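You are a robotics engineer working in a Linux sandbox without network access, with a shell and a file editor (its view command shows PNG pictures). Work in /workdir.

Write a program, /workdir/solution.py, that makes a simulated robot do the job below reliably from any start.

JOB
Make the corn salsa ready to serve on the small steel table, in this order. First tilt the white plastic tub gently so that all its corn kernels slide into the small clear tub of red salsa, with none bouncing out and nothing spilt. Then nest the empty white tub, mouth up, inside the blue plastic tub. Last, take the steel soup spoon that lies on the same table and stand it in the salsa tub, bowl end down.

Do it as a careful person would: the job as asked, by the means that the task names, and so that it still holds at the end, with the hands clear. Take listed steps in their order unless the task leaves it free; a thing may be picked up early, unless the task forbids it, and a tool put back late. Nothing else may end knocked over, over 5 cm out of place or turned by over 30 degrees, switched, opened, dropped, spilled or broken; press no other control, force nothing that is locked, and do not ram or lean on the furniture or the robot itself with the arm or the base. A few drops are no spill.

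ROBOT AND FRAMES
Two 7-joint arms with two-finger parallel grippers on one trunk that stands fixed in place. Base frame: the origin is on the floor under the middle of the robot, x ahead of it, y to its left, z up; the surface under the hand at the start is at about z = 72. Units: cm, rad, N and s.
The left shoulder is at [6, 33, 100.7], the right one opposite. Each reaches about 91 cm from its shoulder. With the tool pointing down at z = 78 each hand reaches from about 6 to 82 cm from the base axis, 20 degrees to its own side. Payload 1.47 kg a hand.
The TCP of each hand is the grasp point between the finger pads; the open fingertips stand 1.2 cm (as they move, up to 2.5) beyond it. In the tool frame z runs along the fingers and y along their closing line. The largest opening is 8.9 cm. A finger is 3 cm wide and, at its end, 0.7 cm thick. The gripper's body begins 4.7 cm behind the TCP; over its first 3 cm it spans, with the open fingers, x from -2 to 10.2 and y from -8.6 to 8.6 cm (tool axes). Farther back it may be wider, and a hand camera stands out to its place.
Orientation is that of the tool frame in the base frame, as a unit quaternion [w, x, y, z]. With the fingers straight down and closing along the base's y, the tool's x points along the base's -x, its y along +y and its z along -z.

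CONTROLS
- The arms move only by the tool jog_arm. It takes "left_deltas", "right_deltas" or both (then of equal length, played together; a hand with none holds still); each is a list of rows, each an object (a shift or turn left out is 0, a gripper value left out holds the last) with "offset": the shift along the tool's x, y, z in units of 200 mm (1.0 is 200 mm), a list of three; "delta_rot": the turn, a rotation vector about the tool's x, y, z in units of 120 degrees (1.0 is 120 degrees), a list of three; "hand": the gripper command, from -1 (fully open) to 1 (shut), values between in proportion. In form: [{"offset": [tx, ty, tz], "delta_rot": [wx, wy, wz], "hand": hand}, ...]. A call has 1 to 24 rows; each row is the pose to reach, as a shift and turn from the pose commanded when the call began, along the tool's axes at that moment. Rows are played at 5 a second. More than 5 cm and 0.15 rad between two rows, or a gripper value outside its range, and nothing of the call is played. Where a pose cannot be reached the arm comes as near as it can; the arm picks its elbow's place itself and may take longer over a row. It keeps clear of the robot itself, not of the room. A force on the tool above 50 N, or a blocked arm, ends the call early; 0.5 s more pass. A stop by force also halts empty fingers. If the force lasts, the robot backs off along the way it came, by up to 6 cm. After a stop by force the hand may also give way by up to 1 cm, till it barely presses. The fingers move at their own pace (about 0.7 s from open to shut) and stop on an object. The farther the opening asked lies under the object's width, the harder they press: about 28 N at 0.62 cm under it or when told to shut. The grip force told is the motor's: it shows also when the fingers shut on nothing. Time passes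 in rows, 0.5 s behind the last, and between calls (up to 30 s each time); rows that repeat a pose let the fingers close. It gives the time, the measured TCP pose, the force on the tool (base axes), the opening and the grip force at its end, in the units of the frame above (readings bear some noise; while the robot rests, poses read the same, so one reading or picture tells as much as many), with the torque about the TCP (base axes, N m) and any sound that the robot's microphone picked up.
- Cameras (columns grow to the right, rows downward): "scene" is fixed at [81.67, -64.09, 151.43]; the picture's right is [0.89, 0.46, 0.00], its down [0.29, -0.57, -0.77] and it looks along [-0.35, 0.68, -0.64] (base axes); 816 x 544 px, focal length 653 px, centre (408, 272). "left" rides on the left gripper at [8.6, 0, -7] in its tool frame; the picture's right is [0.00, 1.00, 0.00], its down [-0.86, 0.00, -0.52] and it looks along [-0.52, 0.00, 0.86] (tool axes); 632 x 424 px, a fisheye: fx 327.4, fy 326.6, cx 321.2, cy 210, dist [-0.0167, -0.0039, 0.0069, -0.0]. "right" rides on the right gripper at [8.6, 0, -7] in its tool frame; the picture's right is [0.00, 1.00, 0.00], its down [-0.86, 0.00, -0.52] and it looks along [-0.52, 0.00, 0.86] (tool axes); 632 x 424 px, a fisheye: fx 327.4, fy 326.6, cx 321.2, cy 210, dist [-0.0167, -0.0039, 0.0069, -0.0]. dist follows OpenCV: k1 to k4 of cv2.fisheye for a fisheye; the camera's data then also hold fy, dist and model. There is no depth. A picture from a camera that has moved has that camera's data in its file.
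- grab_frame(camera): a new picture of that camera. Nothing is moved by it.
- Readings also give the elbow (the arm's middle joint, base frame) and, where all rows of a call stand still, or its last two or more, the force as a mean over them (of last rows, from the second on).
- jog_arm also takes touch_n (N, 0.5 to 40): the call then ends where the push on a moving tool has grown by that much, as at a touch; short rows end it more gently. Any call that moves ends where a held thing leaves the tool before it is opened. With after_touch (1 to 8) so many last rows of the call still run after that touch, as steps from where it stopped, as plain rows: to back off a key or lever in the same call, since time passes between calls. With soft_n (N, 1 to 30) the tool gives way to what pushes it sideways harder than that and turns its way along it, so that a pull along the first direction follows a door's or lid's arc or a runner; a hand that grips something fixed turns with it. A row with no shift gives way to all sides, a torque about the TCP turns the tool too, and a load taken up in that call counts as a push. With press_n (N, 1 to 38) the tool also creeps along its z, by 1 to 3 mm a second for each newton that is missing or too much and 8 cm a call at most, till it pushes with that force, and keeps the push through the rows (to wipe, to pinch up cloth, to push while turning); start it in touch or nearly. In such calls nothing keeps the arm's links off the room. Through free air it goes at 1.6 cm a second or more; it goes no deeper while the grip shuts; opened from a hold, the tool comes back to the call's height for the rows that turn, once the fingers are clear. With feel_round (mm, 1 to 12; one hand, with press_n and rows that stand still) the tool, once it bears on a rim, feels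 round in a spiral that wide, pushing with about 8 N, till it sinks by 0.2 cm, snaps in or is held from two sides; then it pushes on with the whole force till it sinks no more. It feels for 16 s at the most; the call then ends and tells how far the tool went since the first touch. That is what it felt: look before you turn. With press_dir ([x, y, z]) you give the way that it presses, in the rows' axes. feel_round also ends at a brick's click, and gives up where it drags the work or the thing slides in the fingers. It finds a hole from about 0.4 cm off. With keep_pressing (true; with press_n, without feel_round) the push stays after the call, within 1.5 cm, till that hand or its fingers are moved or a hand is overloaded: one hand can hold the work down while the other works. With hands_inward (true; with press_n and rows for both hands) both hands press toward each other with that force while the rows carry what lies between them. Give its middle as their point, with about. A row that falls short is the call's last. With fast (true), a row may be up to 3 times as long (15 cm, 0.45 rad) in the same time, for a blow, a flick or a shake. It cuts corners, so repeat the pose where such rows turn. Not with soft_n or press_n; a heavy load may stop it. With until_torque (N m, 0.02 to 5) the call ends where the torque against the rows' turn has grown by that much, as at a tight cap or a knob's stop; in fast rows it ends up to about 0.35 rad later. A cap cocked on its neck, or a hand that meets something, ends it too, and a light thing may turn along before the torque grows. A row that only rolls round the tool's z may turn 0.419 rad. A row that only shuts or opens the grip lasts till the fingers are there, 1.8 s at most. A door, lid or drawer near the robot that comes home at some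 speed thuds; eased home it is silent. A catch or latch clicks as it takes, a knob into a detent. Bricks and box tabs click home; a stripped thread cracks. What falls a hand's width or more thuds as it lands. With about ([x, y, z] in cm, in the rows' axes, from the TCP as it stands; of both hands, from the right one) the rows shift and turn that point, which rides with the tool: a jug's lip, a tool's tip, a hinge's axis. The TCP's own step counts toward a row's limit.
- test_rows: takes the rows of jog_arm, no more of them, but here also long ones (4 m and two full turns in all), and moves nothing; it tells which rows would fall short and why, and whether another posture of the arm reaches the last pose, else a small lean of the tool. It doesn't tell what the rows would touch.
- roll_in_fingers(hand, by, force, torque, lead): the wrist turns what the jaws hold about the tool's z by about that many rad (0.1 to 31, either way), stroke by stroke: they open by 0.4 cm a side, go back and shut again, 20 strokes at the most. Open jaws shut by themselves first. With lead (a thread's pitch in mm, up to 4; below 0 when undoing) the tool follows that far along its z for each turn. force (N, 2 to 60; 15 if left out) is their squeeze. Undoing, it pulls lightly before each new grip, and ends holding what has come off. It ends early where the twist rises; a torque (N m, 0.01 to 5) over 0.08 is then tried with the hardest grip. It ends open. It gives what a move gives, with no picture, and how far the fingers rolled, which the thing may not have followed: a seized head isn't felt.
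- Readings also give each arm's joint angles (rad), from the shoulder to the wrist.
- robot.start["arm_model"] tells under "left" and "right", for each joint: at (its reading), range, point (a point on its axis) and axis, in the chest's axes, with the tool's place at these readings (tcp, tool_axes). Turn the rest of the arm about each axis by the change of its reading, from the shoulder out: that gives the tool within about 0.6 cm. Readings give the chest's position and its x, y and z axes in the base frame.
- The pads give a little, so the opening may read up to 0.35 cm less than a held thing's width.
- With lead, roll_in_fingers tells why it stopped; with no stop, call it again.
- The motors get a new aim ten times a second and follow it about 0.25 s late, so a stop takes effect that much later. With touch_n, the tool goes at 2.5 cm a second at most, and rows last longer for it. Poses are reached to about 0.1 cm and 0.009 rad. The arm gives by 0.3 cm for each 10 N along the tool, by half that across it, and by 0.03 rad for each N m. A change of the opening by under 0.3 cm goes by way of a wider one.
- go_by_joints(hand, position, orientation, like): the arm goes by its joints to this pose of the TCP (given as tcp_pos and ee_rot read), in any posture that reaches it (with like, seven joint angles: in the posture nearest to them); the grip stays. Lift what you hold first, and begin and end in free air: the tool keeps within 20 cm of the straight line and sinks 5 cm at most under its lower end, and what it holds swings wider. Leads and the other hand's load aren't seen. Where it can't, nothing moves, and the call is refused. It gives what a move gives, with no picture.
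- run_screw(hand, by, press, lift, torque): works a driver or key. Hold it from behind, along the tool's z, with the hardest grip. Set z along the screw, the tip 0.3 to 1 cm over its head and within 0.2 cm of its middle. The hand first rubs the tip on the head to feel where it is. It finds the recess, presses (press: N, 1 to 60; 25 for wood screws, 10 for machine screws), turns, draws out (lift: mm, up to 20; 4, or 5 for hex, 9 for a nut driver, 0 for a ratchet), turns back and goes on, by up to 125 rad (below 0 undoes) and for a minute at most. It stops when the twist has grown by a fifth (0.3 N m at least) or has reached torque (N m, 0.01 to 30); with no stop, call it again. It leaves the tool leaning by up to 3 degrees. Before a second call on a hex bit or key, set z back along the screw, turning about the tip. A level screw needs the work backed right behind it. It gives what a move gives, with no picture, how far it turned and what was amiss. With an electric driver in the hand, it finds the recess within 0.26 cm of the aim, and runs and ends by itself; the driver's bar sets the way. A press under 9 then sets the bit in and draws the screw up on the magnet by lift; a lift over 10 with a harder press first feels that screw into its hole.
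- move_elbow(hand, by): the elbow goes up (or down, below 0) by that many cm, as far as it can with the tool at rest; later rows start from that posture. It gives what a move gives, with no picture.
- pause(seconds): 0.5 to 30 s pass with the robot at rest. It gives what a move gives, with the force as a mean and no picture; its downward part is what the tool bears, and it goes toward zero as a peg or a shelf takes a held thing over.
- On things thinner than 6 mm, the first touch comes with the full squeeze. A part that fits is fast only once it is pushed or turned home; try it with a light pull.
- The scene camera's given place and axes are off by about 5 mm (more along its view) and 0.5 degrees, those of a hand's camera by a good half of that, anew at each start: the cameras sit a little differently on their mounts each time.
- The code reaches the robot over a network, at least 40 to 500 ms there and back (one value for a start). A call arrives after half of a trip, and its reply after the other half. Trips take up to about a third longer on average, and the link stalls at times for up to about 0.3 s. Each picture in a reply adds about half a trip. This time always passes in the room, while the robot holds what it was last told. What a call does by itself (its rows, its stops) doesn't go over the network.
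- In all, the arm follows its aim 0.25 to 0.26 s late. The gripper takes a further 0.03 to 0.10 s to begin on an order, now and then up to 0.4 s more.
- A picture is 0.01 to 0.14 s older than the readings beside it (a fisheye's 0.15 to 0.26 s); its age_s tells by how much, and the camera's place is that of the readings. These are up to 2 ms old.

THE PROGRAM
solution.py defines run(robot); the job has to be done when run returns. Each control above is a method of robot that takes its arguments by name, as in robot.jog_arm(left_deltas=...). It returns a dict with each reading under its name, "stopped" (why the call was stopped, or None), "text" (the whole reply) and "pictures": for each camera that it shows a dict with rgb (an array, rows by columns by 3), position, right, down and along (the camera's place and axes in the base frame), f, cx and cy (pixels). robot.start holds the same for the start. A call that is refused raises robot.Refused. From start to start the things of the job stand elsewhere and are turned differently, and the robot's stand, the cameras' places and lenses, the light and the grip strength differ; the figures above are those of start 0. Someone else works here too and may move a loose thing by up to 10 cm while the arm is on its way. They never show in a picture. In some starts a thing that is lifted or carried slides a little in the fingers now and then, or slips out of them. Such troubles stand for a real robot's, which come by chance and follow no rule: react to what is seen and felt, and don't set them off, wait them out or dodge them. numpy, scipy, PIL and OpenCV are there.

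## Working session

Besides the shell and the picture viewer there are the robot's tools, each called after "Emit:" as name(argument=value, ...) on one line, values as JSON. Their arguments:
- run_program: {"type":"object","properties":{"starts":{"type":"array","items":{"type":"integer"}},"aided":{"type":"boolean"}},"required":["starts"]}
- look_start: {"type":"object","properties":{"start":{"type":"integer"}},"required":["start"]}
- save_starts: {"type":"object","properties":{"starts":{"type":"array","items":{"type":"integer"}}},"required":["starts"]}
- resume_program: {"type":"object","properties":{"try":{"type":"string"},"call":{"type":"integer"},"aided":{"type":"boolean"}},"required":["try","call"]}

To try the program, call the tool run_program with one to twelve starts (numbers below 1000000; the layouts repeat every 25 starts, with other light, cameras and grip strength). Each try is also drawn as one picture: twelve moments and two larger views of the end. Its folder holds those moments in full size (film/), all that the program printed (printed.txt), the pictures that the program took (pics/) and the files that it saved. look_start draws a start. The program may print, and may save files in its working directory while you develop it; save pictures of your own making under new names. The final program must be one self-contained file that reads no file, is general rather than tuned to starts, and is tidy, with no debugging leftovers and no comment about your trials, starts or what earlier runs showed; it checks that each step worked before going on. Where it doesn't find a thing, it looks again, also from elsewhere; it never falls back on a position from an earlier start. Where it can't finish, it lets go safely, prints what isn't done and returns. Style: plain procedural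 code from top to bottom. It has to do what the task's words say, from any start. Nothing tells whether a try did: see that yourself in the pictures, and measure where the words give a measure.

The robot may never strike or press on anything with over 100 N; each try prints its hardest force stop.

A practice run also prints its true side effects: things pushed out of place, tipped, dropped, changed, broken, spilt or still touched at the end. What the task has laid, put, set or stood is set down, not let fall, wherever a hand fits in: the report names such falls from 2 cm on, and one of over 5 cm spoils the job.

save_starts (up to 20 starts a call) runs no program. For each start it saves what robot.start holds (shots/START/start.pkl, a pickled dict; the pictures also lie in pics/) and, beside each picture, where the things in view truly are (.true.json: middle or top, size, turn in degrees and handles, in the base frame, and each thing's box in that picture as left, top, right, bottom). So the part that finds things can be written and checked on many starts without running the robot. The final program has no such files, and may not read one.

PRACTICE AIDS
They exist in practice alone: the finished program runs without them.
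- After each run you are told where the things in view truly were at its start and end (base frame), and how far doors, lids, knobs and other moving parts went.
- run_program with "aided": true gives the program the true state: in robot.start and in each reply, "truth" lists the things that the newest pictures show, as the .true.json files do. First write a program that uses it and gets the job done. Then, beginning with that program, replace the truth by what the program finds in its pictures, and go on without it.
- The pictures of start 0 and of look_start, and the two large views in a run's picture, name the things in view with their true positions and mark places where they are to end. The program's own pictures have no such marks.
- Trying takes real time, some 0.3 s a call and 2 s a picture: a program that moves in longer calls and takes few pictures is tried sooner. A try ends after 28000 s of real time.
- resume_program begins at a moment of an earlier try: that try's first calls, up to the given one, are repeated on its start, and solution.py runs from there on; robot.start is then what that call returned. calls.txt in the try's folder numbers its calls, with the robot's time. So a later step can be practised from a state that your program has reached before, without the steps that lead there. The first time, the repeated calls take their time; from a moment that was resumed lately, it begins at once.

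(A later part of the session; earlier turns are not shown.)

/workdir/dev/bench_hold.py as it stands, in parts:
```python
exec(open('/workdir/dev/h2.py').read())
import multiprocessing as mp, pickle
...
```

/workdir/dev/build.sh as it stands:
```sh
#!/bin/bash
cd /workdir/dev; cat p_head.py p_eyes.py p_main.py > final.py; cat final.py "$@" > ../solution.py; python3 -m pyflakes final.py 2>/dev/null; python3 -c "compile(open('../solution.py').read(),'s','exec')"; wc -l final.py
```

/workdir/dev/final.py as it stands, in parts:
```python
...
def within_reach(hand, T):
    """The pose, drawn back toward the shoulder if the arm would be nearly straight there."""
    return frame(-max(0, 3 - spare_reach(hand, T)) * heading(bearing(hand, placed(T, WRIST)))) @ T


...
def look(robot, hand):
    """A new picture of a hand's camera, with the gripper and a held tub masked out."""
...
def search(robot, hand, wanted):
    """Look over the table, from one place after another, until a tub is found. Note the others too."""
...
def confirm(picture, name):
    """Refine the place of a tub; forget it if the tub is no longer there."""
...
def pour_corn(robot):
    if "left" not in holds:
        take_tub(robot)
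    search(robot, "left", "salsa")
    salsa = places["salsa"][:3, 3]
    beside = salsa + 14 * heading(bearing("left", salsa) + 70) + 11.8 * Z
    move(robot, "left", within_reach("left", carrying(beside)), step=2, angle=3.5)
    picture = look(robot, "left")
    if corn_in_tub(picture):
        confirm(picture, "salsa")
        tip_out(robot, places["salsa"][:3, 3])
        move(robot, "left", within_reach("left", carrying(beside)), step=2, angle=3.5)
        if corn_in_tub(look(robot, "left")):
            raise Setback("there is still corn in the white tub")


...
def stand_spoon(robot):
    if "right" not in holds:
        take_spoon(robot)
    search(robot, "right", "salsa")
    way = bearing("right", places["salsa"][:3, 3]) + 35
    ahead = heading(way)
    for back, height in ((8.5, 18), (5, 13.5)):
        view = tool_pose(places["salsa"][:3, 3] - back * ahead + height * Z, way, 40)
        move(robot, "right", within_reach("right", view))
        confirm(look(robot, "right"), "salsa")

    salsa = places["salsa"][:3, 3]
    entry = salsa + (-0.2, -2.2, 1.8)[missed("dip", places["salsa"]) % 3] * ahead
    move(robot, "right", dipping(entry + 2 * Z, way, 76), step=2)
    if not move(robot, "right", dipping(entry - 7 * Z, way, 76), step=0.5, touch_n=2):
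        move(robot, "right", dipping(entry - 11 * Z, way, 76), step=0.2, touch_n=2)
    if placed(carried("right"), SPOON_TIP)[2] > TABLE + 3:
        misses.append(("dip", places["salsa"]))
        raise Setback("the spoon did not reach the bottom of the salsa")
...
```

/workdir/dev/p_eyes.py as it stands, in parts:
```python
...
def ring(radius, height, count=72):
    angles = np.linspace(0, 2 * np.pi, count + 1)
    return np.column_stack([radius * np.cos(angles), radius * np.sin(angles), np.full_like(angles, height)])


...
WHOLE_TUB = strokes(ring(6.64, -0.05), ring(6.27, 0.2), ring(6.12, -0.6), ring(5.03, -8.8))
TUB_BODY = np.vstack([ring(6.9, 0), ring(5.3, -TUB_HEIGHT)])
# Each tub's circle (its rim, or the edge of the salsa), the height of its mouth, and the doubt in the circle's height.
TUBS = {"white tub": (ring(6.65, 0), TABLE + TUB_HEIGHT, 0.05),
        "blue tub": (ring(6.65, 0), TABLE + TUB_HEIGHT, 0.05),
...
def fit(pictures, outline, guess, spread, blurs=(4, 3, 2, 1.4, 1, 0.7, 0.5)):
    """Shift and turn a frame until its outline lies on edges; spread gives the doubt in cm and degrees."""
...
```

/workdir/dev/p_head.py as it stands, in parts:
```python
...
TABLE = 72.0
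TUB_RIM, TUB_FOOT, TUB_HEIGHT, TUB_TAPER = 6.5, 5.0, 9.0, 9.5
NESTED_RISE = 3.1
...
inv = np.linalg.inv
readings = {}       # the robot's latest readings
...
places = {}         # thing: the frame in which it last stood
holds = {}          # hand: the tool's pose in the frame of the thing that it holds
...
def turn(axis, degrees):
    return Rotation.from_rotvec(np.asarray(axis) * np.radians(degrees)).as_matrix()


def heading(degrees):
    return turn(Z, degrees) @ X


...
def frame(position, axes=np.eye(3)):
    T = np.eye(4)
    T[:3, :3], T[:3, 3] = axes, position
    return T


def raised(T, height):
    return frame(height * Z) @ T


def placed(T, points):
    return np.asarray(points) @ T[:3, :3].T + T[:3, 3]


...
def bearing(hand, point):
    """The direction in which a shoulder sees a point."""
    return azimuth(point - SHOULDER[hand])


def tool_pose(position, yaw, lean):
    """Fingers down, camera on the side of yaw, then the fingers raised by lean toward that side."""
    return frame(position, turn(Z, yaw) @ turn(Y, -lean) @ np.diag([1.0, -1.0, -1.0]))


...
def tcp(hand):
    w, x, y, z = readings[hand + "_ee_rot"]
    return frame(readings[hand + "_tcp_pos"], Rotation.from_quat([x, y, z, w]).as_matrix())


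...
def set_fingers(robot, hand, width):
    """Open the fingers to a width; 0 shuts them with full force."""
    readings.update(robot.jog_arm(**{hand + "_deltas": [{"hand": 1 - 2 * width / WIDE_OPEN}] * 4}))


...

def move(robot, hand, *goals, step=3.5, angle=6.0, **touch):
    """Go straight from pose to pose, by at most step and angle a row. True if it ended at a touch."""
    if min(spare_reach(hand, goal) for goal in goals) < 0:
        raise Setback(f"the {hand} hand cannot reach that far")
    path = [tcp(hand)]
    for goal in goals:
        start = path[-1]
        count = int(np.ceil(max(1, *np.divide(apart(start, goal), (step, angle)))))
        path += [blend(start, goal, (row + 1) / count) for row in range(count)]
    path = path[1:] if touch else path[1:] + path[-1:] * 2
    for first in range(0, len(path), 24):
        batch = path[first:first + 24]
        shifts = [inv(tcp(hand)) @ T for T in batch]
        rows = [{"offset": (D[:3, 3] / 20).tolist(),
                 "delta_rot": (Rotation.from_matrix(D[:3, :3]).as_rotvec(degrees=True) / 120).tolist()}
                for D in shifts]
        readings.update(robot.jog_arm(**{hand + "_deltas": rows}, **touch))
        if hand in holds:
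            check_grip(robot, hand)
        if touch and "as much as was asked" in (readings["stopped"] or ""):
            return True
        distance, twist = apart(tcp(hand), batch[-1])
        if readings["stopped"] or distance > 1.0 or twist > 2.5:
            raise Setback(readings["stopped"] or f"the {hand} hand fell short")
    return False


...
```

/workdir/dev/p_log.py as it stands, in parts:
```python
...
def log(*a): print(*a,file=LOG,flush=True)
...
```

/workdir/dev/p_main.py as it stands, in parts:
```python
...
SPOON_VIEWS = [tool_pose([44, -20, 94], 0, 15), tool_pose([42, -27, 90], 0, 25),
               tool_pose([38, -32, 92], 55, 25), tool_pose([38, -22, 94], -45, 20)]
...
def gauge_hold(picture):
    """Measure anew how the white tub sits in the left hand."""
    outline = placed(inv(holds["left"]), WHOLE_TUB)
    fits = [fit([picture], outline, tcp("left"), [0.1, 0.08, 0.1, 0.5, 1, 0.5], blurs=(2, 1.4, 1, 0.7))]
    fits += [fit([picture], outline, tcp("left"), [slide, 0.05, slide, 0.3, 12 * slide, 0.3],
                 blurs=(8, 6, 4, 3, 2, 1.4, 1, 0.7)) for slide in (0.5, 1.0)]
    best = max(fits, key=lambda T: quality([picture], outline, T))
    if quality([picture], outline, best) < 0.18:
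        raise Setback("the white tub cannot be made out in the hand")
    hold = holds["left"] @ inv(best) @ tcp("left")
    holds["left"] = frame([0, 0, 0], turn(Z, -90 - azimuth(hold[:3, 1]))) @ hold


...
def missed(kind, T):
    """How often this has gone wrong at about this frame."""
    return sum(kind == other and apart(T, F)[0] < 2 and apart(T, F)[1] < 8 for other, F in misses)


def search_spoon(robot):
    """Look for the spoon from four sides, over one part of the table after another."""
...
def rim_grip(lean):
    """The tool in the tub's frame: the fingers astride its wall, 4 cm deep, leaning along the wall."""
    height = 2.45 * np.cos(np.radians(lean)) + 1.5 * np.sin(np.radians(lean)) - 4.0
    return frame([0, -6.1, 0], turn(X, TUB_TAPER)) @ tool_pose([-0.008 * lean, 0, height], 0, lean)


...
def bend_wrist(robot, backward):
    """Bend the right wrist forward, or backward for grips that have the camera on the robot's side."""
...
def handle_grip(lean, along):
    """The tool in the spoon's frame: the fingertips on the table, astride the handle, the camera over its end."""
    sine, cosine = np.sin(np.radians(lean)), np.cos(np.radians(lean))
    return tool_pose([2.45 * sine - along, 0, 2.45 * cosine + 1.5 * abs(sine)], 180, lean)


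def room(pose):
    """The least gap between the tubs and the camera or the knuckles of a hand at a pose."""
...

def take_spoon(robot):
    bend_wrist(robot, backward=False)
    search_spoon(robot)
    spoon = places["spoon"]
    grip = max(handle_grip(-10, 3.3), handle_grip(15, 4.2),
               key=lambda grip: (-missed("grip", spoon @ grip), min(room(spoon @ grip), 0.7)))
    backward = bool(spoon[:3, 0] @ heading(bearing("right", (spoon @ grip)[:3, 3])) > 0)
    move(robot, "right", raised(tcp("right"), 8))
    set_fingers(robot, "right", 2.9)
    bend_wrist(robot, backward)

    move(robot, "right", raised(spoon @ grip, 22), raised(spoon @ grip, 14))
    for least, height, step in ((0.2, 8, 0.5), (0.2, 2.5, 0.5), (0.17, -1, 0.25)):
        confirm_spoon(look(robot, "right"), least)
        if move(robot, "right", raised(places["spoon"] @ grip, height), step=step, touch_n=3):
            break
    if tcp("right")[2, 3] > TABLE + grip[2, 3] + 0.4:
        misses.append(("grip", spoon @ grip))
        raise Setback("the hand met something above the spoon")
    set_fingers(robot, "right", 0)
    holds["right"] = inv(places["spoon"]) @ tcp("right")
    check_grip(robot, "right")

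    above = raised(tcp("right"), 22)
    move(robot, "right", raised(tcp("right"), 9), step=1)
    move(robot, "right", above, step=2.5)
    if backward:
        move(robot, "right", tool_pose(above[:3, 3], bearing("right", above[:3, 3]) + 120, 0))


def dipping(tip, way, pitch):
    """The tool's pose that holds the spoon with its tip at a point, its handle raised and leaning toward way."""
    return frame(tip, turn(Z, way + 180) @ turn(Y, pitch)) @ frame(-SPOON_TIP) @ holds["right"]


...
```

```bash
cd /workdir/dev; grep -n "TUB_TAPER" p_*.py; python3 - <<'EOF'
import re
h=open('p_head.py').read(); e=open('p_eyes.py').read(); m=open('p_main.py').read()
src={'h':h,'e':e,'m':m}
def rep(a,b):
    n=[k for k in src if a in src[k]]; assert len(n)==1 and src[n[0]].count(a)==1,(a,n)
    src[n[0]]=src[n[0]].replace(a,b)
rep("6.5, 5.0, 9.0, 9.5","6.5, 5.0, 9.0, 10.0")
rep("""TUB_BODY = np.vstack([ring(6.9, 0), ring(5.3, -TUB_HEIGHT)])
""","""TUB_BODY = np.vstack([ring(6.9, 0), ring(5.3, -TUB_HEIGHT)])
TUB_WALL = frame([0, -6.1, 0], turn(X, TUB_TAPER))
""")
rep("return frame([0, -6.1, 0], turn(X, TUB_TAPER)) @ tool_pose(","return TUB_WALL @ tool_pose(")
rep('''    """Measure anew how the white tub sits in the left hand."""
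    outline = placed(inv(holds["left"]), WHOLE_TUB)
    fits = [fit([picture], outline, tcp("left"), [0.1, 0.08, 0.1, 0.5, 1, 0.5], blurs=(2, 1.4, 1, 0.7))]
    fits += [fit([picture], outline, tcp("left"), [slide, 0.05, slide, 0.3, 12 * slide, 0.3],
                 blurs=(8, 6, 4, 3, 2, 1.4, 1, 0.7)) for slide in (0.5, 1.0)]
''','''    """Measure anew how the white tub sits in the left hand. Its wall can slide and turn only between the pads."""
    last = inv(TUB_WALL) @ holds["left"]
    guess = TUB_WALL @ tool_pose(last[:3, 3] * [1, 0, 1], 0, np.degrees(np.arcsin(last[0, 2])))
    outline = placed(inv(guess), WHOLE_TUB)
    fits = [fit([picture], outline, tcp("left") @ frame([0, 0, 0], turn(Y, slip)), [0.2, 0.1, 0.2, 0.8, 2, 0.5],
                blurs=(3, 2, 1.4, 1, 0.7)) for slip in range(-10, 11, 5)]
    fits.append(fit([picture], outline, tcp("left"), [1, 0.05, 1, 0.3, 12, 0.3], blurs=(8, 6, 4, 3, 2, 1.4, 1, 0.7)))
''')
rep('''hold = holds["left"] @ inv(best) @ tcp("left")''','''hold = guess @ inv(best) @ tcp("left")''')
open('p_head.py','w').write(src['h']); open('p_eyes.py','w').write(src['e']); open('p_main.py','w').write(src['m'])
EOF
cat > t_map.py <<'EOF'

import json
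def rows_to(hand,goals):
    return [{"offset": (D[:3, 3] / 20).tolist(),"delta_rot": (Rotation.from_matrix(D[:3, :3]).as_rotvec(degrees=True) / 120).tolist()} for D in [inv(tcp(hand))@g for g in goals]]
def run(robot):
    readings.update(robot.start); out=open('map.txt','w')
    for backward in (True,False):
        bend_wrist(robot,backward)
        if not backward: move(robot,'right',raised(SPOON_VIEWS[-1],8))
        for x in (22,26,30,34,40,56):
          for y in (-34,-26,-18):
            for yaw in range(0,360,30):
              spoon=frame([x,y,72],turn(Z,yaw))
              for lean,along in ((-10,3.3),(15,4.2)):
                g=spoon@handle_grip(lean,along)
                if bool(spoon[:3, 0] @ heading(bearing("right", g[:3, 3])) > 0)!=backward: continue
                goals=[raised(g,22),raised(g,-1),raised(g,22)]
                if backward: goals.append(tool_pose(goals[0][:3, 3], bearing("right", goals[0][:3, 3]) + 120, 0))
                try: t=robot.test_rows(right_deltas=rows_to('right',goals))['text']
                except robot.Refused as e: t='REF '+str(e)
                print(json.dumps([x,y,yaw,lean,backward,t]),file=out,flush=True)
EOF
./build.sh t_map.py; cd ..; OMP_NUM_THREADS=1 python3 dev/replay_hold.py runs/031_start24
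```

```text
p_head.py:12:TUB_RIM, TUB_FOOT, TUB_HEIGHT, TUB_TAPER = 6.5, 5.0, 9.0, 9.5
p_head_old.py:8:TUB_RIM, TUB_FOOT, TUB_HEIGHT, TUB_TAPER = 6.5, 5.0, 9.0, 9.5
p_main.py:161:    return frame([0, -6.1, 0], turn(X, TUB_TAPER)) @ tool_pose([-0.008 * lean, 0, height], 0, lean)
p_main_v1.py:148:    return frame([0, -6.1, 0], turn(X, TUB_TAPER)) @ tool_pose([-0.008 * lean, 0, height], 0, lean)
821 final.py
{'left': array([-0.29609108, -0.25929308,  0.33570927])}
031_left.png q 0.38 lean 34.6 roll -9.1 [-0.38 -6.02 -0.83] [70.98 23.11 89.13] [-0.008 -0.003  1.   ]
034_left.png q 0.34 lean 34.7 roll -9.9 [-0.34 -5.92 -1.06] [68.79 -6.61 89.42] [ 0.011 -0.002  1.   ]
038_left.png q 0.36 lean 34.2 roll -9.9 [-0.35 -5.96 -1.02] [ 52.13 -20.93  89.62] [0.455 0.799 0.393]
041_left.png q 0.39 lean 34.4 roll -9.8 [-0.34 -5.96 -1.02] [ 52.79 -20.09  89.17] [0.492 0.835 0.246]
045_left.png q 0.35 lean 34.6 roll -10.1 [-0.33 -5.94 -1.08] [ 53.39 -19.24  89.64] [0.5   0.865 0.048]
048_left.png q 0.39 lean 34.7 roll -10.4 [-0.34 -5.93 -1.15] [ 53.89 -18.15  90.51] [ 0.49   0.861 -0.135]
051_left.png q 0.41 lean 34.7 roll -10.2 [-0.35 -5.95 -1.1 ] [ 54.4  -17.16  90.68] [ 0.492  0.829 -0.267]
054_left.png q 0.48 lean 34.7 roll -10.6 [-0.33 -5.91 -1.18] [ 55.22 -15.89  91.26] [ 0.455  0.772 -0.443]
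057_left.png q 0.49 lean 34.5 roll -10.2 [-0.35 -5.93 -1.11] [ 55.81 -14.88  91.34] [ 0.416  0.698 -0.583]
064_left.png q 0.41 lean 28.2 roll -10.5 [-0.26 -5.89 -1.11] [68.57 -7.06 89.52] [-0.048  0.102  0.994]
067_left.png q 0.40 lean 24.9 roll -11.3 [-0.22 -5.86 -1.17] [79.12 12.8  89.73] [-0.037  0.099  0.994]
069_left.png q 0.32 lean 25.1 roll -10.8 [-0.21 -5.89 -1.1 ] [73.31  0.96 88.62] [0.01  0.077 0.997]
075_left.png q 0.40 lean 25.1 roll -10.9 [-0.23 -5.92 -1.03] [78.96 12.67 90.07] [0.025 0.076 0.997]
078_left.png q 0.33 lean 25.1 roll -10.9 [-0.23 -5.92 -1.06] [72.8   0.52 88.83] [0.039 0.074 0.997]
084_left.png q 0.39 lean 25.2 roll -11.0 [-0.21 -5.9  -1.1 ] [78.47 12.38 90.23] [0.039 0.068 0.997]
086_left.png q 0.34 lean 16.6 roll -11.4 [-0.19 -5.89 -1.31] [72.5  -0.23 89.15] [-0.011  0.199  0.98 ]
```

Emit:
resume_program(try="runs/031_start22", call=74, aided=true)

```text
start 22: the program ran to its end; ended at 206 s after 435 calls; force stops 0; side effects: none; picture: runs/039_start22/film.png
truly, at the start (base frame, cm): plastic tub middle [72.4, 27.1, 76.5], turned 123.0 degrees; salsa tub middle [52.9, -8.7, 77.1], turned -2.0 degrees; plastic tub middle [65.6, 6.5, 76.5], turned 161.0 degrees; soup spoon middle [28.3, -27.7, 72.9], turned 10.0 degrees; sealed chilli powder jar middle [26.0, 8.0, 81.5], turned 90.0 degrees; sealed napkin pack middle [42.0, 10.5, 77.0], turned 102.0 degrees; tostada middle [34.4, -7.1, 76.5], turned 30.0 degrees; tostada middle [34.8, -7.0, 75.8], turned -20.0 degrees; tostada middle [34.3, -6.6, 75.1], turned -70.0 degrees; tostada middle [34.8, -7.0, 74.4], turned -120.0 degrees; tostada middle [34.2, -7.1, 73.7], turned -170.0 degrees
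truly, at the end (base frame, cm): plastic tub middle [65.4, 6.6, 79.7], turned 96.0 degrees; salsa tub middle [52.9, -8.7, 77.1], turned -2.0 degrees; plastic tub middle [65.4, 6.6, 76.5], turned 157.0 degrees; soup spoon middle [28.3, -27.7, 72.9], turned 10.0 degrees; tostada middle [34.4, -7.1, 76.5], turned 30.0 degrees; tostada middle [34.8, -7.0, 75.8], turned -20.0 degrees; foil ball middle [51.0, 25.0, 74.3], turned 120.0 degrees; tostada middle [34.3, -6.6, 75.1], turned -70.0 degrees; tostada middle [34.8, -7.0, 74.4], turned -120.0 degrees; tostada middle [34.2, -7.1, 73.7], turned -170.0 degrees; tostada middle [34.9, -6.8, 73.0], turned 140.0 degrees; tostada middle [34.1, -6.9, 72.3], turned 90.0 degrees; sealed napkin pack middle [42.0, 10.5, 77.0], turned 102.0 degrees; sealed chilli powder jar middle [26.0, 8.0, 81.5], turned 90.0 degrees; tortilla middle [66.3, -20.7, 72.2]
```

```bash
cd /workdir; cat > dev/showmap.py <<'EOF'
import json,sys,re,collections
R=[json.loads(l) for l in open(sys.argv[1])]
M={}; why=collections.Counter()
for x,y,yaw,lean,b,t in R:
    ok='every row' in t
    m=re.search(r'row (\d): ([^;]*); short by ([\d.]+) cm and ([\d.]+)',t)
    M[x,y,lean,yaw]='.' if ok else (m[1] if m else '?')
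    if not ok: why[(m[2] if m else t[:80],b)]+=1
print(why)
leans=sorted({r[3] for r in R}); yaws=sorted({r[2] for r in R})
for x in sorted({r[0] for r in R}):
    print(x,' || '.join('y%d '%y+' '.join('%d:'%l+''.join(M.get((x,y,l,w),' ') for w in yaws) for l in leans) for y in sorted({r[1] for r in R})))
EOF
python3 dev/showmap.py runs/039_start22/map.txt; grep -v "every row" runs/039_start22/map.txt | cut -c1-330 | awk 'NR%4==0' | head -24
```

```text
Counter({("the arm would meet the robot's body", True): 29, ('joint 2, 4 at its end (1 is at the shoulder)', False): 12, ('joint 1, 6 at its end (1 is at the shoulder)', True): 5, ("the arm would meet the robot's body", False): 3, ("the arm can't take that pose from this posture", True): 2, ('joint 6 at its end (1 is at the shoulder)', True): 2, ('joint 5, 6 at its end (1 is at the shoulder)', True): 1})
22 y-34 -10:122......221 15:1242222222.2 || y-26 -10:1144.......2 15:2244222222.2 || y-18 -10:.22........2 15:22.........2
26 y-34 -10:14.........2 15:......2..... || y-26 -10:214......... 15:............ || y-18 -10:............ 15:............
30 y-34 -10:............ 15:............ || y-26 -10:............ 15:............ || y-18 -10:............ 15:............
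34 y-34 -10:............ 15:............ || y-26 -10:............ 15:............ || y-18 -10:............ 15:............
40 y-34 -10:............ 15:............ || y-26 -10:............ 15:............ || y-18 -10:............ 15:............
56 y-34 -10:............ 15:1........... || y-26 -10:............ 15:11.......... || y-18 -10:............ 15:1111.......1
[22, -34, 30, 15, true, "right hand would fall short: row 2, 4 (row 2: the arm would meet the robot's body; short by 2.5 cm and 0.0 rad; another posture of the arm reaches the last pose)"]
[22, -34, 330, -10, true, "right hand would fall short: row 1, 2, 3, 4 (row 1: the arm would meet the robot's body; short by 1.7 cm and 0.052 rad; no clear posture reaches the last pose from here; it does with the tool turned by [-0.14, 0.209, 0.0] rad about the base axes)"]
[22, -26, 30, -10, true, "right hand would fall short: row 1, 2, 3, 4 (row 1: the arm would meet the robot's body; short by 6.7 cm and 0.157 rad; another posture of the arm reaches the last pose)"]
[22, -26, 90, -10, true, "right hand would fall short: row 4 (row 4: the arm would meet the robot's body; short by 0.0 cm and 1.553 rad; another posture of the arm reaches the last pose)"]
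[22, -18, 0, 15, true, "right hand would fall short: row 2 (row 2: the arm would meet the robot's body; short by 2.5 cm and 0.0 rad; another posture of the arm reaches the last pose)"]
[22, -18, 330, -10, true, "right hand would fall short: row 2 (row 2: the arm would meet the robot's body; short by 0.6 cm and 0.0 rad; another posture of the arm reaches the last pose)"]
[26, -34, 330, -10, true, "right hand would fall short: row 2 (row 2: the arm can't take that pose from this posture; short by 0.6 cm and 0.0 rad; another posture of the arm reaches the last pose)"]
[56, -34, 0, 15, true, "right hand would fall short: row 1 (row 1: joint 6 at its end (1 is at the shoulder); short by 0.3 cm and 0.017 rad; another posture of the arm reaches the last pose)"]
[56, -18, 30, 15, true, "right hand would fall short: row 1, 2, 3, 4 (row 1: joint 1, 6 at its end (1 is at the shoulder); short by 1.8 cm and 0.122 rad; another posture of the arm reaches the last pose)"]
[22, -34, 90, 15, false, "right hand would fall short: row 2, 3 (row 2: joint 2, 4 at its end (1 is at the shoulder); short by 6.9 cm and 0.0 rad; another posture of the arm reaches the last pose)"]
[22, -34, 210, 15, false, "right hand would fall short: row 2, 3 (row 2: joint 2, 4 at its end (1 is at the shoulder); short by 13.1 cm and 0.0 rad; another posture of the arm reaches the last pose)"]
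[22, -26, 120, 15, false, "right hand would fall short: row 2 (row 2: the arm would meet the robot's body; short by 3.8 cm and 0.0 rad; another posture of the arm reaches the last pose)"]
[22, -26, 240, 15, false, "right hand would fall short: row 2, 3 (row 2: joint 2, 4 at its end (1 is at the shoulder); short by 10.4 cm and 0.0 rad; another posture of the arm reaches the last pose)"]
```

```bash
cd /workdir/dev; cat > edit.py <<'EOF'
FILES=('p_head.py','p_eyes.py','p_main.py')
src={f:open('/workdir/dev/'+f).read() for f in FILES}
def rep(a,b):
    n=[k for k in src if a in src[k]]; assert len(n)==1 and src[n[0]].count(a)==1,(a,n)
    src[n[0]]=src[n[0]].replace(a,b)
def save():
    for f in FILES: open('/workdir/dev/'+f,'w').write(src[f])
EOF
python3 - <<'EOF'
exec(open('edit.py').read())
rep('''def move(robot, hand, *goals,''','''def deltas(hand, poses):
    """The rows that lead a hand through some poses, as the argument of a call."""
    shifts = [inv(tcp(hand)) @ T for T in poses]
    return {hand + "_deltas": [{"offset": (D[:3, 3] / 20).tolist(),
                                "delta_rot": (Rotation.from_matrix(D[:3, :3]).as_rotvec(degrees=True) / 120).tolist()}
                               for D in shifts]}


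def can_go(robot, hand, *goals):
    """Whether the arm can go from pose to pose, clear of the robot and within the range of its joints."""
    return "fall short" not in robot.test_rows(**deltas(hand, goals))["text"]


def move(robot, hand, *goals,''')
rep('''        shifts = [inv(tcp(hand)) @ T for T in batch]
        rows = [{"offset": (D[:3, 3] / 20).tolist(),
                 "delta_rot": (Rotation.from_matrix(D[:3, :3]).as_rotvec(degrees=True) / 120).tolist()}
                for D in shifts]
        readings.update(robot.jog_arm(**{hand + "_deltas": rows}, **touch))
''','''        readings.update(robot.jog_arm(**deltas(hand, batch), **touch))
''')
rep('''def take_spoon(robot):
    bend_wrist(robot, backward=False)
    search_spoon(robot)
    spoon = places["spoon"]
    grip = max(handle_grip(-10, 3.3), handle_grip(15, 4.2),
               key=lambda grip: (-missed("grip", spoon @ grip), min(room(spoon @ grip), 0.7)))
    backward = bool(spoon[:3, 0] @ heading(bearing("right", (spoon @ grip)[:3, 3])) > 0)
    move(robot, "right", raised(tcp("right"), 8))
    set_fingers(robot, "right", 2.9)
    bend_wrist(robot, backward)

''','''def choose_grip(robot, spoon):
    """The grip that the arm can take, that has met with something least often, and that leaves room to the tubs."""
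    def merit(grip):
        pose = spoon @ grip
        return can_go(robot, "right", raised(pose, 22), pose), -missed("grip", pose), min(room(pose), 0.7)

    return max(handle_grip(-10, 3.3), handle_grip(15, 4.2), key=merit)


def take_spoon(robot):
    bend_wrist(robot, backward=False)
    search_spoon(robot)
    spoon = places["spoon"]
    backward = bool(spoon[:3, 0] @ heading(bearing("right", placed(spoon, -3.6 * X))) > 0)
    move(robot, "right", raised(tcp("right"), 8))
    set_fingers(robot, "right", 2.9)
    bend_wrist(robot, backward)

    grip = choose_grip(robot, spoon)
''')
rep('''        move(robot, "right", tool_pose(above[:3, 3], bearing("right", above[:3, 3]) + 120, 0))
''','''        clear_of_trunk = above[:3, 3] + max(0, 34 - above[0, 3]) * X
        move(robot, "right", tool_pose(clear_of_trunk, bearing("right", clear_of_trunk) + 120, 0))
''')
save()
EOF
cat > t_map.py <<'EOF'

import json
def run(robot):
    readings.update(robot.start); out=open('map.txt','w'); rng=np.random.default_rng(0)
    for backward in (True,False):
        bend_wrist(robot,backward)
        if not backward: move(robot,'right',raised(SPOON_VIEWS[-1],8))
        for x in (22,25,28,32,40,50,60):
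          for y in (-35,-27,-19):
            for yaw in range(0,360,20):
              spoon=frame([x,y,72],turn(Z,yaw))
              if placed(spoon,[[-8.85,0,0],[8.85,0,0]])[:,0].min()<17: continue
              if bool(spoon[:3, 0] @ heading(bearing("right", placed(spoon,-3.6*X))) > 0)!=backward: continue
              salsa=np.array([rng.uniform(48,68),rng.uniform(-18,12),82.2])
              for lean,along in ((-10,3.3),(15,4.2)):
                holds['right']=handle_grip(lean,along); g=spoon@holds['right']
                goals=[raised(g,22),g,raised(g,22)]; above=goals[0]
                c=above[:3, 3] + max(0, 34 - above[0, 3]) * X
                goals.append(tool_pose(c, bearing("right", c) + 120, 0) if backward else above)
                way = bearing("right", salsa) + 35; ahead=heading(way)
                goals+=[tool_pose(salsa - back * ahead + height * Z, way, 40) for back, height in ((8.5, 18), (5, 13.5))]
                goals+=[dipping(salsa+2*Z,way,76),dipping(salsa-9.5*Z,way,76),tool_pose(salsa - 10 * ahead + 18 * Z, way, 45)]
                del holds['right']
                try: t=robot.test_rows(**deltas('right',goals))['text']
                except robot.Refused as e: t='REF '+str(e)
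                print(json.dumps([x,y,yaw,lean,backward,t+str(salsa.round())]),file=out,flush=True)
EOF
./build.sh t_map.py
```

```text
839 final.py
```

Emit:
resume_program(try="runs/031_start22", call=74, aided=true)

```text
start 22: the program ran to its end; ended at 221 s after 663 calls; force stops 0; side effects: none; picture: runs/040_start22/film.png
truly, at the start (base frame, cm): plastic tub middle [72.4, 27.1, 76.5], turned 123.0 degrees; salsa tub middle [52.9, -8.7, 77.1], turned -2.0 degrees; plastic tub middle [65.6, 6.5, 76.5], turned 161.0 degrees; soup spoon middle [28.3, -27.7, 72.9], turned 10.0 degrees; sealed chilli powder jar middle [26.0, 8.0, 81.5], turned 90.0 degrees; sealed napkin pack middle [42.0, 10.5, 77.0], turned 102.0 degrees; tostada middle [34.4, -7.1, 76.5], turned 30.0 degrees; tostada middle [34.8, -7.0, 75.8], turned -20.0 degrees; tostada middle [34.3, -6.6, 75.1], turned -70.0 degrees; tostada middle [34.8, -7.0, 74.4], turned -120.0 degrees; tostada middle [34.2, -7.1, 73.7], turned -170.0 degrees
truly, at the end (base frame, cm): plastic tub middle [65.4, 6.6, 79.7], turned 96.0 degrees; salsa tub middle [52.9, -8.7, 77.1], turned -2.0 degrees; plastic tub middle [65.4, 6.6, 76.5], turned 157.0 degrees; soup spoon middle [28.3, -27.7, 72.9], turned 10.0 degrees; tostada middle [34.4, -7.1, 76.5], turned 30.0 degrees; tostada middle [34.8, -7.0, 75.8], turned -20.0 degrees; foil ball middle [51.0, 25.0, 74.3], turned 120.0 degrees; tostada middle [34.3, -6.6, 75.1], turned -70.0 degrees; tostada middle [34.8, -7.0, 74.4], turned -120.0 degrees; tostada middle [34.2, -7.1, 73.7], turned -170.0 degrees; tostada middle [34.9, -6.8, 73.0], turned 140.0 degrees; tostada middle [34.1, -6.9, 72.3], turned 90.0 degrees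; sealed napkin pack middle [42.0, 10.5, 77.0], turned 102.0 degrees; sealed chilli powder jar middle [26.0, 8.0, 81.5], turned 90.0 degrees; tortilla middle [66.3, -20.7, 72.2]
```

```bash
cd /workdir; python3 dev/showmap.py runs/040_start22/map.txt; grep -v "every row" runs/040_start22/map.txt | grep -v "(row [12]:" | cut -c1-330 | awk 'NR%3==0' | head -24
```

```text
Counter({('joint 1 at its end (1 is at the shoulder)', True): 27, ('joint 1, 6 at its end (1 is at the shoulder)', True): 17, ('joint 6 at its end (1 is at the shoulder)', True): 9, ('joint 2, 4 at its end (1 is at the shoulder)', False): 8, ("the arm would meet the robot's body", True): 6, ("the arm would meet the robot's body", False): 5, ('joint 5, 6 at its end (1 is at the shoulder)', True): 4, ('joint 4 at its end (1 is at the shoulder)', False): 2, ('joint 1, 5, 6 at its end (1 is at the shoulder)', True): 1})
22 y-35 -10:   ....     ...2   15:   .222     22.5   || y-27 -10:   ..2.     ...2   15:   ..22     222.   || y-19 -10:   2...     ....   15:   ....     ....  
25 y-35 -10:  ......   .....5  15:  .....2   2....5  || y-27 -10:  2.....   ......  15:  ......   3.....  || y-19 -10:  ......   ......  15:  ......   ...... 
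28 y-35 -10:1................2 15:.................. || y-27 -10:.1.6............5. 15:...6............5. || y-19 -10:...5.5...........5 15:...6.5...........5
32 y-35 -10:.5.5.............. 15:.5.5.............. || y-27 -10:.................. 15:.................. || y-19 -10:.................. 15:..................
40 y-35 -10:.................. 15:.................. || y-27 -10:................66 15:................66 || y-19 -10:6................. 15:6.................
50 y-35 -10:.................. 15:.................. || y-27 -10:..6............... 15:..6............... || y-19 -10:.................. 15:..................
60 y-35 -10:..5............... 15:11111.........1111 || y-27 -10:..6.5...........5. 15:11111..........111 || y-19 -10:....41.........4.. 15:111111.........111
[25, -35, 320, 15, true, "right hand would fall short: row 5, 6, 7, 8, 9 (row 5: joint 1 at its end (1 is at the shoulder); short by 8.0 cm and 0.192 rad; another posture of the arm reaches the last pose)[68. 11. 82.]"]
[28, -27, 320, -10, true, "right hand would fall short: row 5, 6, 7 (row 5: joint 1 at its end (1 is at the shoulder); short by 0.4 cm and 0.017 rad; another posture of the arm reaches the last pose)[60. 12. 82.]"]
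[28, -19, 60, 15, true, "right hand would fall short: row 6 (row 6: joint 1 at its end (1 is at the shoulder); short by 5.3 cm and 0.0 rad; another posture of the arm reaches the last pose)[62. 10. 82.]"]
[28, -19, 340, -10, true, "right hand would fall short: row 5, 6, 7, 8, 9 (row 5: joint 1 at its end (1 is at the shoulder); short by 8.2 cm and 0.349 rad; another posture of the arm reaches the last pose)[68. 11. 82.]"]
[32, -35, 20, 15, true, "right hand would fall short: row 5, 6 (row 5: joint 1 at its end (1 is at the shoulder); short by 0.8 cm and 0.017 rad; another posture of the arm reaches the last pose)[66.  7. 82.]"]
[40, -27, 320, -10, true, "right hand would fall short: row 6, 7 (row 6: joint 1 at its end (1 is at the shoulder); short by 4.5 cm and 0.0 rad; another posture of the arm reaches the last pose)[66.  6. 82.]"]
[40, -27, 340, 15, true, "right hand would fall short: row 6 (row 6: joint 1 at its end (1 is at the shoulder); short by 5.3 cm and 0.0 rad; another posture of the arm reaches the last pose)[61. 11. 82.]"]
[50, -27, 40, -10, true, "right hand would fall short: row 6 (row 6: joint 1 at its end (1 is at the shoulder); short by 2.6 cm and 0.0 rad; another posture of the arm reaches the last pose)[66.  5. 82.]"]
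[60, -27, 40, -10, true, "right hand would fall short: row 6 (row 6: joint 1 at its end (1 is at the shoulder); short by 0.4 cm and 0.0 rad; another posture of the arm reaches the last pose)[63.  8. 82.]"]
[60, -19, 80, -10, true, "right hand would fall short: row 4 (row 4: joint 1, 6 at its end (1 is at the shoulder); short by 0.2 cm and 0.14 rad; another posture of the arm reaches the last pose)[ 56. -16.  82.]"]
```

```bash
cd /workdir/dev; python3 - <<'EOF'
exec(open('edit.py').read())
rep('''    way = bearing("right", places["salsa"][:3, 3]) + 35
    ahead = heading(way)
    for back, height in ((8.5, 18), (5, 13.5)):
        view = tool_pose(places["salsa"][:3, 3] - back * ahead + height * Z, way, 40)
        move(robot, "right", within_reach("right", view))
        confirm(look(robot, "right"), "salsa")
''','''    salsa = places["salsa"][:3, 3]
    way = bearing("right", salsa) + 35
    ahead = heading(way)
    views = [tool_pose(salsa - back * ahead + height * Z, way, 40) for back, height in ((8.5, 18), (5, 13.5))]
    if not can_go(robot, "right", *views, dipping(salsa, way, 76), dipping(salsa - 10 * Z, way, 76)):
        bend_wrist(robot, backward=False)
    for view in views:
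        move(robot, "right", within_reach("right", view))
        confirm(look(robot, "right"), "salsa")
''')
save()
EOF
cat > t_flip.py <<'EOF'

import os
_can=can_go
def can_go(robot,hand,*goals):
    r=_can(robot,hand,*goals); log('  can_go',len(goals),r)
    n=int(os.getcwd().rstrip('/').split('start')[-1]) if 'start' in os.getcwd() else 0
    return r and not (len(goals)==4 and n in (41,48,44))
EOF
cat t_lean.py | head; ./build.sh p_log.py t_flip.py
```

```text
import os
N=int(os.getcwd().split('start')[1]); _rg=rim_grip
def rim_grip(lean): return _rg(max(lean,{157:45,159:55}.get(N,0)))
842 final.py
```

Emit:
run_program(starts=[22,47,41,48,44,49], aided=true)

```text
start 22: the program ran to its end; ended at 268 s after 128 calls; force stops 0; side effects: none; picture: runs/041_start22/film.png
truly, at the start (base frame, cm): plastic tub middle [72.4, 27.1, 76.5], turned 123.0 degrees; salsa tub middle [52.9, -8.7, 77.1], turned -2.0 degrees; plastic tub middle [65.6, 6.5, 76.5], turned 161.0 degrees; soup spoon middle [28.3, -27.7, 72.9], turned 10.0 degrees; sealed chilli powder jar middle [26.0, 8.0, 81.5], turned 90.0 degrees; sealed napkin pack middle [42.0, 10.5, 77.0], turned 102.0 degrees; tostada middle [34.4, -7.1, 76.5], turned 30.0 degrees; tostada middle [34.8, -7.0, 75.8], turned -20.0 degrees; tostada middle [34.3, -6.6, 75.1], turned -70.0 degrees; tostada middle [34.8, -7.0, 74.4], turned -120.0 degrees; tostada middle [34.2, -7.1, 73.7], turned -170.0 degrees
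truly, at the end (base frame, cm): plastic tub middle [65.1, 6.8, 79.6], turned 73.0 degrees; salsa tub middle [52.9, -8.7, 77.1], turned -2.0 degrees; plastic tub middle [65.1, 6.8, 76.5], turned 159.0 degrees; soup spoon middle [54.3, -4.7, 80.8], turned -98.0 degrees; tostada middle [34.4, -7.1, 76.5], turned 30.0 degrees; tostada middle [34.8, -7.0, 75.8], turned -20.0 degrees; tostada middle [34.3, -6.6, 75.1], turned -70.0 degrees; tostada middle [34.8, -7.0, 74.4], turned -120.0 degrees; foil ball middle [51.0, 25.0, 74.3], turned 120.0 degrees; tostada middle [34.2, -7.1, 73.7], turned -170.0 degrees; tostada middle [34.9, -6.8, 73.0], turned 140.0 degrees; tostada middle [34.1, -6.9, 72.3], turned 90.0 degrees; tortilla middle [66.3, -20.7, 72.2]; sealed napkin pack middle [42.0, 10.5, 77.0], turned 102.0 degrees; sealed chilli powder jar middle [26.0, 8.0, 81.5], turned 90.0 degrees
stand_spoon: the spoon is not in the fingers
The corn is in the salsa, the white tub is in the blue one, and the spoon stands in the salsa.

start 47: the program ran to its end; ended at 232 s after 98 calls; force stops 0; side effects: none; picture: runs/041_start47/film.png
truly, at the start (base frame, cm): plastic tub middle [72.4, 27.1, 76.5], turned 122.0 degrees; salsa tub middle [52.9, -8.7, 77.1], turned -2.0 degrees; plastic tub middle [65.6, 6.5, 76.5], turned 161.0 degrees; soup spoon middle [28.3, -27.7, 72.9], turned 10.0 degrees; tostada middle [34.4, -7.1, 76.5], turned 30.0 degrees; tostada middle [34.8, -7.1, 75.8], turned -20.0 degrees; tostada middle [34.3, -6.6, 75.1], turned -70.0 degrees; sealed chilli powder jar middle [26.0, 8.0, 81.5], turned 90.0 degrees; tostada middle [34.8, -7.0, 74.4], turned -120.0 degrees; tostada middle [34.2, -7.1, 73.7], turned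 -170.0 degrees; tostada middle [34.9, -6.8, 73.0], turned 140.0 degrees; tostada middle [34.1, -6.9, 72.3], turned 90.0 degrees; sealed napkin pack middle [42.0, 10.5, 77.0], turned 102.0 degrees
truly, at the end (base frame, cm): plastic tub middle [65.6, 6.5, 79.6], turned 97.0 degrees; salsa tub middle [52.9, -8.7, 77.1], turned -2.0 degrees; plastic tub middle [65.6, 6.5, 76.5], turned 156.0 degrees; soup spoon middle [54.4, -5.6, 80.3], turned -117.0 degrees; tostada middle [34.4, -7.1, 76.5], turned 30.0 degrees; tostada middle [34.8, -7.1, 75.8], turned -20.0 degrees; tostada middle [34.3, -6.6, 75.1], turned -70.0 degrees; tostada middle [34.8, -7.0, 74.4], turned -120.0 degrees; foil ball middle [51.0, 24.9, 74.3], turned 120.0 degrees; tostada middle [34.2, -7.1, 73.7], turned -170.0 degrees; tostada middle [34.9, -6.8, 73.0], turned 140.0 degrees; tostada middle [34.1, -6.9, 72.3], turned 90.0 degrees; tortilla middle [66.3, -20.7, 72.2]; sealed napkin pack middle [42.0, 10.5, 77.0], turned 102.0 degrees; sealed chilli powder jar middle [26.0, 8.0, 81.5], turned 90.0 degrees
The corn is in the salsa, the white tub is in the blue one, and the spoon stands in the salsa.

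start 41: the program ran to its end; ended at 221 s after 100 calls; force stops 0; side effects: none; picture: runs/041_start41/film.png
truly, at the start (base frame, cm): plastic tub middle [84.0, 27.0, 76.5], turned -1.0 degrees; salsa tub middle [59.9, -1.5, 77.1], turned -106.0 degrees; plastic tub middle [77.8, 4.0, 76.5], turned 75.0 degrees; soup spoon middle [47.6, -29.3, 72.9], turned 21.0 degrees; tostada middle [34.4, -7.1, 76.5], turned 30.0 degrees; tostada middle [34.8, -7.0, 75.8], turned -20.0 degrees; tostada middle [34.3, -6.6, 75.1], turned -70.0 degrees; sealed chilli powder jar middle [26.0, 8.0, 81.5], turned 90.0 degrees; tostada middle [34.8, -7.0, 74.4], turned -120.0 degrees; tostada middle [34.2, -7.1, 73.7], turned -170.0 degrees; tostada middle [34.9, -6.8, 73.0], turned 140.0 degrees; tostada middle [34.1, -6.9, 72.3], turned 90.0 degrees; sealed napkin pack middle [42.0, 10.5, 77.0], turned 102.0 degrees
truly, at the end (base frame, cm): plastic tub middle [77.7, 4.0, 79.7], turned -18.0 degrees; salsa tub middle [59.9, -1.5, 77.1], turned -106.0 degrees; plastic tub middle [77.7, 4.0, 76.5], turned 75.0 degrees; soup spoon middle [61.5, 1.6, 80.3], turned -118.0 degrees; foil ball middle [51.0, 25.0, 74.3], turned 120.0 degrees; tortilla middle [66.3, -20.7, 72.2]; tostada middle [34.4, -7.1, 76.5], turned 30.0 degrees; tostada middle [34.8, -7.0, 75.8], turned -20.0 degrees; tostada middle [34.3, -6.6, 75.1], turned -70.0 degrees; tostada middle [34.8, -7.0, 74.4], turned -120.0 degrees; sealed napkin pack middle [42.0, 10.5, 77.0], turned 102.0 degrees; tostada middle [34.2, -7.1, 73.7], turned -170.0 degrees; tostada middle [34.9, -6.8, 73.0], turned 140.0 degrees; tostada middle [34.1, -6.9, 72.3], turned 90.0 degrees; sealed chilli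 powder jar middle [26.0, 8.0, 81.5], turned 90.0 degrees; green bucket middle [92.0, -24.0, 83.5], turned 140.0 degrees
truly, parts that move: bucket handle turns from 93 (shut) to -93 (open) degrees: 93 at the start, 93 to 93 on the way, 93 at the end
The corn is in the salsa, the white tub is in the blue one, and the spoon stands in the salsa.

start 48: the program ran to its end; ended at 219 s after 100 calls; force stops 0; side effects: none; picture: runs/041_start48/film.png
truly, at the start (base frame, cm): plastic tub middle [76.8, 31.5, 76.5], turned 1.0 degrees; salsa tub middle [52.7, -5.0, 77.1], turned -97.0 degrees; plastic tub middle [77.5, 5.1, 76.5], turned 94.0 degrees; soup spoon middle [48.2, -28.6, 72.9], turned 17.0 degrees; tostada middle [34.4, -7.1, 76.5], turned 30.0 degrees; tostada middle [34.8, -7.1, 75.8], turned -20.0 degrees; sealed chilli powder jar middle [26.0, 8.0, 81.5], turned 90.0 degrees; tostada middle [34.3, -6.6, 75.1], turned -70.0 degrees; tostada middle [34.8, -7.0, 74.4], turned -120.0 degrees; tostada middle [34.2, -7.1, 73.7], turned -170.0 degrees; tostada middle [34.9, -6.8, 73.0], turned 140.0 degrees; tostada middle [34.1, -6.9, 72.3], turned 90.0 degrees; sealed napkin pack middle [42.0, 10.5, 77.0], turned 102.0 degrees
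truly, at the end (base frame, cm): plastic tub middle [77.3, 5.1, 79.7], turned -19.0 degrees; salsa tub middle [52.7, -5.0, 77.1], turned -97.0 degrees; plastic tub middle [77.3, 5.1, 76.5], turned 94.0 degrees; soup spoon middle [54.3, -1.7, 80.4], turned -115.0 degrees; tostada middle [34.4, -7.1, 76.5], turned 30.0 degrees; tostada middle [34.8, -7.1, 75.8], turned -20.0 degrees; tostada middle [34.3, -6.6, 75.1], turned -70.0 degrees; tostada middle [34.8, -7.0, 74.4], turned -120.0 degrees; tostada middle [34.2, -7.1, 73.7], turned -170.0 degrees; foil ball middle [51.0, 24.9, 74.3], turned 120.0 degrees; tostada middle [34.9, -6.8, 73.0], turned 140.0 degrees; tortilla middle [66.3, -20.7, 72.2]; sealed napkin pack middle [42.0, 10.5, 77.0], turned 102.0 degrees; sealed chilli powder jar middle [26.0, 8.0, 81.5], turned 90.0 degrees
truly, parts that move: bucket handle turns from 93 (shut) to -93 (open) degrees: 93 at the start, 93 to 93 on the way, 93 at the end
The corn is in the salsa, the white tub is in the blue one, and the spoon stands in the salsa.

start 44: the program ran to its end; ended at 226 s after 100 calls; force stops 0; side effects: none; picture: runs/041_start44/film.png
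truly, at the start (base frame, cm): plastic tub middle [67.2, 22.8, 76.5], turned 177.0 degrees; salsa tub middle [52.5, -1.6, 77.1], turned 90.0 degrees; plastic tub middle [66.5, 6.3, 76.5], turned 6.0 degrees; soup spoon middle [32.0, -21.3, 72.9], turned -25.0 degrees; tostada middle [34.4, -2.1, 76.5], turned 30.0 degrees; tostada middle [34.8, -2.1, 75.8], turned -20.0 degrees; tostada middle [34.3, -1.6, 75.1], turned -70.0 degrees; tostada middle [34.8, -2.0, 74.4], turned -120.0 degrees; sealed chilli powder jar middle [26.0, 13.0, 81.5], turned 90.0 degrees; tostada middle [34.2, -2.1, 73.7], turned -170.0 degrees; tostada middle [34.9, -1.8, 73.0], turned 140.0 degrees; tostada middle [34.1, -1.9, 72.3], turned 90.0 degrees; sealed napkin pack middle [42.0, 15.5, 77.0], turned 102.0 degrees
truly, at the end (base frame, cm): plastic tub middle [66.4, 6.0, 79.5], turned 156.0 degrees; salsa tub middle [52.5, -1.6, 77.1], turned 90.0 degrees; plastic tub middle [66.4, 6.0, 76.5], turned 7.0 degrees; soup spoon middle [54.0, 1.8, 80.4], turned -116.0 degrees; tostada middle [34.4, -2.1, 76.5], turned 30.0 degrees; tostada middle [34.8, -2.1, 75.8], turned -20.0 degrees; tostada middle [34.3, -1.6, 75.1], turned -70.0 degrees; foil ball middle [51.0, 29.9, 74.3], turned 120.0 degrees; tostada middle [34.8, -2.0, 74.4], turned -120.0 degrees; tostada middle [34.2, -2.1, 73.7], turned -170.0 degrees; tostada middle [34.9, -1.8, 73.0], turned 140.0 degrees; tortilla middle [66.3, -15.7, 72.2]; sealed napkin pack middle [42.0, 15.5, 77.0], turned 102.0 degrees; sealed chilli powder jar middle [26.0, 13.0, 81.5], turned 90.0 degrees
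truly, parts that move: bucket handle turns from 93 (shut) to -93 (open) degrees: 93 at the start, 93 to 93 on the way, 93 at the end
The corn is in the salsa, the white tub is in the blue one, and the spoon stands in the salsa.

start 49: the program ran to its end; ended at 224 s after 97 calls; force stops 0; side effects: none; picture: runs/041_start49/film.png
truly, at the start (base frame, cm): plastic tub middle [70.6, 23.2, 76.5], turned -149.0 degrees; salsa tub middle [56.5, -13.4, 77.1], turned 85.0 degrees; plastic tub middle [74.1, 1.5, 76.5], turned 0.0 degrees; soup spoon middle [36.5, -32.7, 72.9], turned 177.0 degrees; tostada middle [34.5, -12.1, 76.5], turned 30.0 degrees; tostada middle [34.8, -12.0, 75.8], turned -20.0 degrees; tostada middle [34.3, -11.6, 75.1], turned -70.0 degrees; tostada middle [34.8, -12.0, 74.4], turned -120.0 degrees; tostada middle [34.2, -12.1, 73.7], turned -170.0 degrees; sealed chilli powder jar middle [26.0, 3.0, 81.5], turned 90.0 degrees; tostada middle [34.9, -11.8, 73.0], turned 140.0 degrees; tostada middle [34.1, -11.9, 72.3], turned 90.0 degrees; sealed napkin pack middle [42.0, 5.5, 77.0], turned 102.0 degrees
truly, at the end (base frame, cm): plastic tub middle [73.9, 1.5, 79.7], turned -167.0 degrees; salsa tub middle [56.5, -13.4, 77.1], turned 85.0 degrees; plastic tub middle [73.9, 1.6, 76.5], turned 2.0 degrees; soup spoon middle [58.5, -10.1, 80.6], turned -123.0 degrees; tostada middle [34.5, -12.1, 76.5], turned 30.0 degrees; tostada middle [34.8, -12.0, 75.8], turned -20.0 degrees; tostada middle [34.3, -11.6, 75.1], turned -70.0 degrees; tostada middle [34.8, -12.0, 74.4], turned -120.0 degrees; tortilla middle [66.3, -25.7, 72.2]; foil ball middle [51.0, 20.0, 74.3], turned 120.0 degrees; tostada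 middle [34.2, -12.1, 73.7], turned -170.0 degrees; tostada middle [34.9, -11.8, 73.0], turned 140.0 degrees; tostada middle [34.1, -11.9, 72.3], turned 90.0 degrees; sealed napkin pack middle [42.0, 5.5, 77.0], turned 102.0 degrees; sealed chilli powder jar middle [26.0, 3.0, 81.5], turned 90.0 degrees
truly, parts that move: bucket handle turns from 93 (shut) to -93 (open) degrees: 93 at the start, 93 to 93 on the way, 93 at the end
The corn is in the salsa, the white tub is in the blue one, and the spoon stands in the salsa.
```

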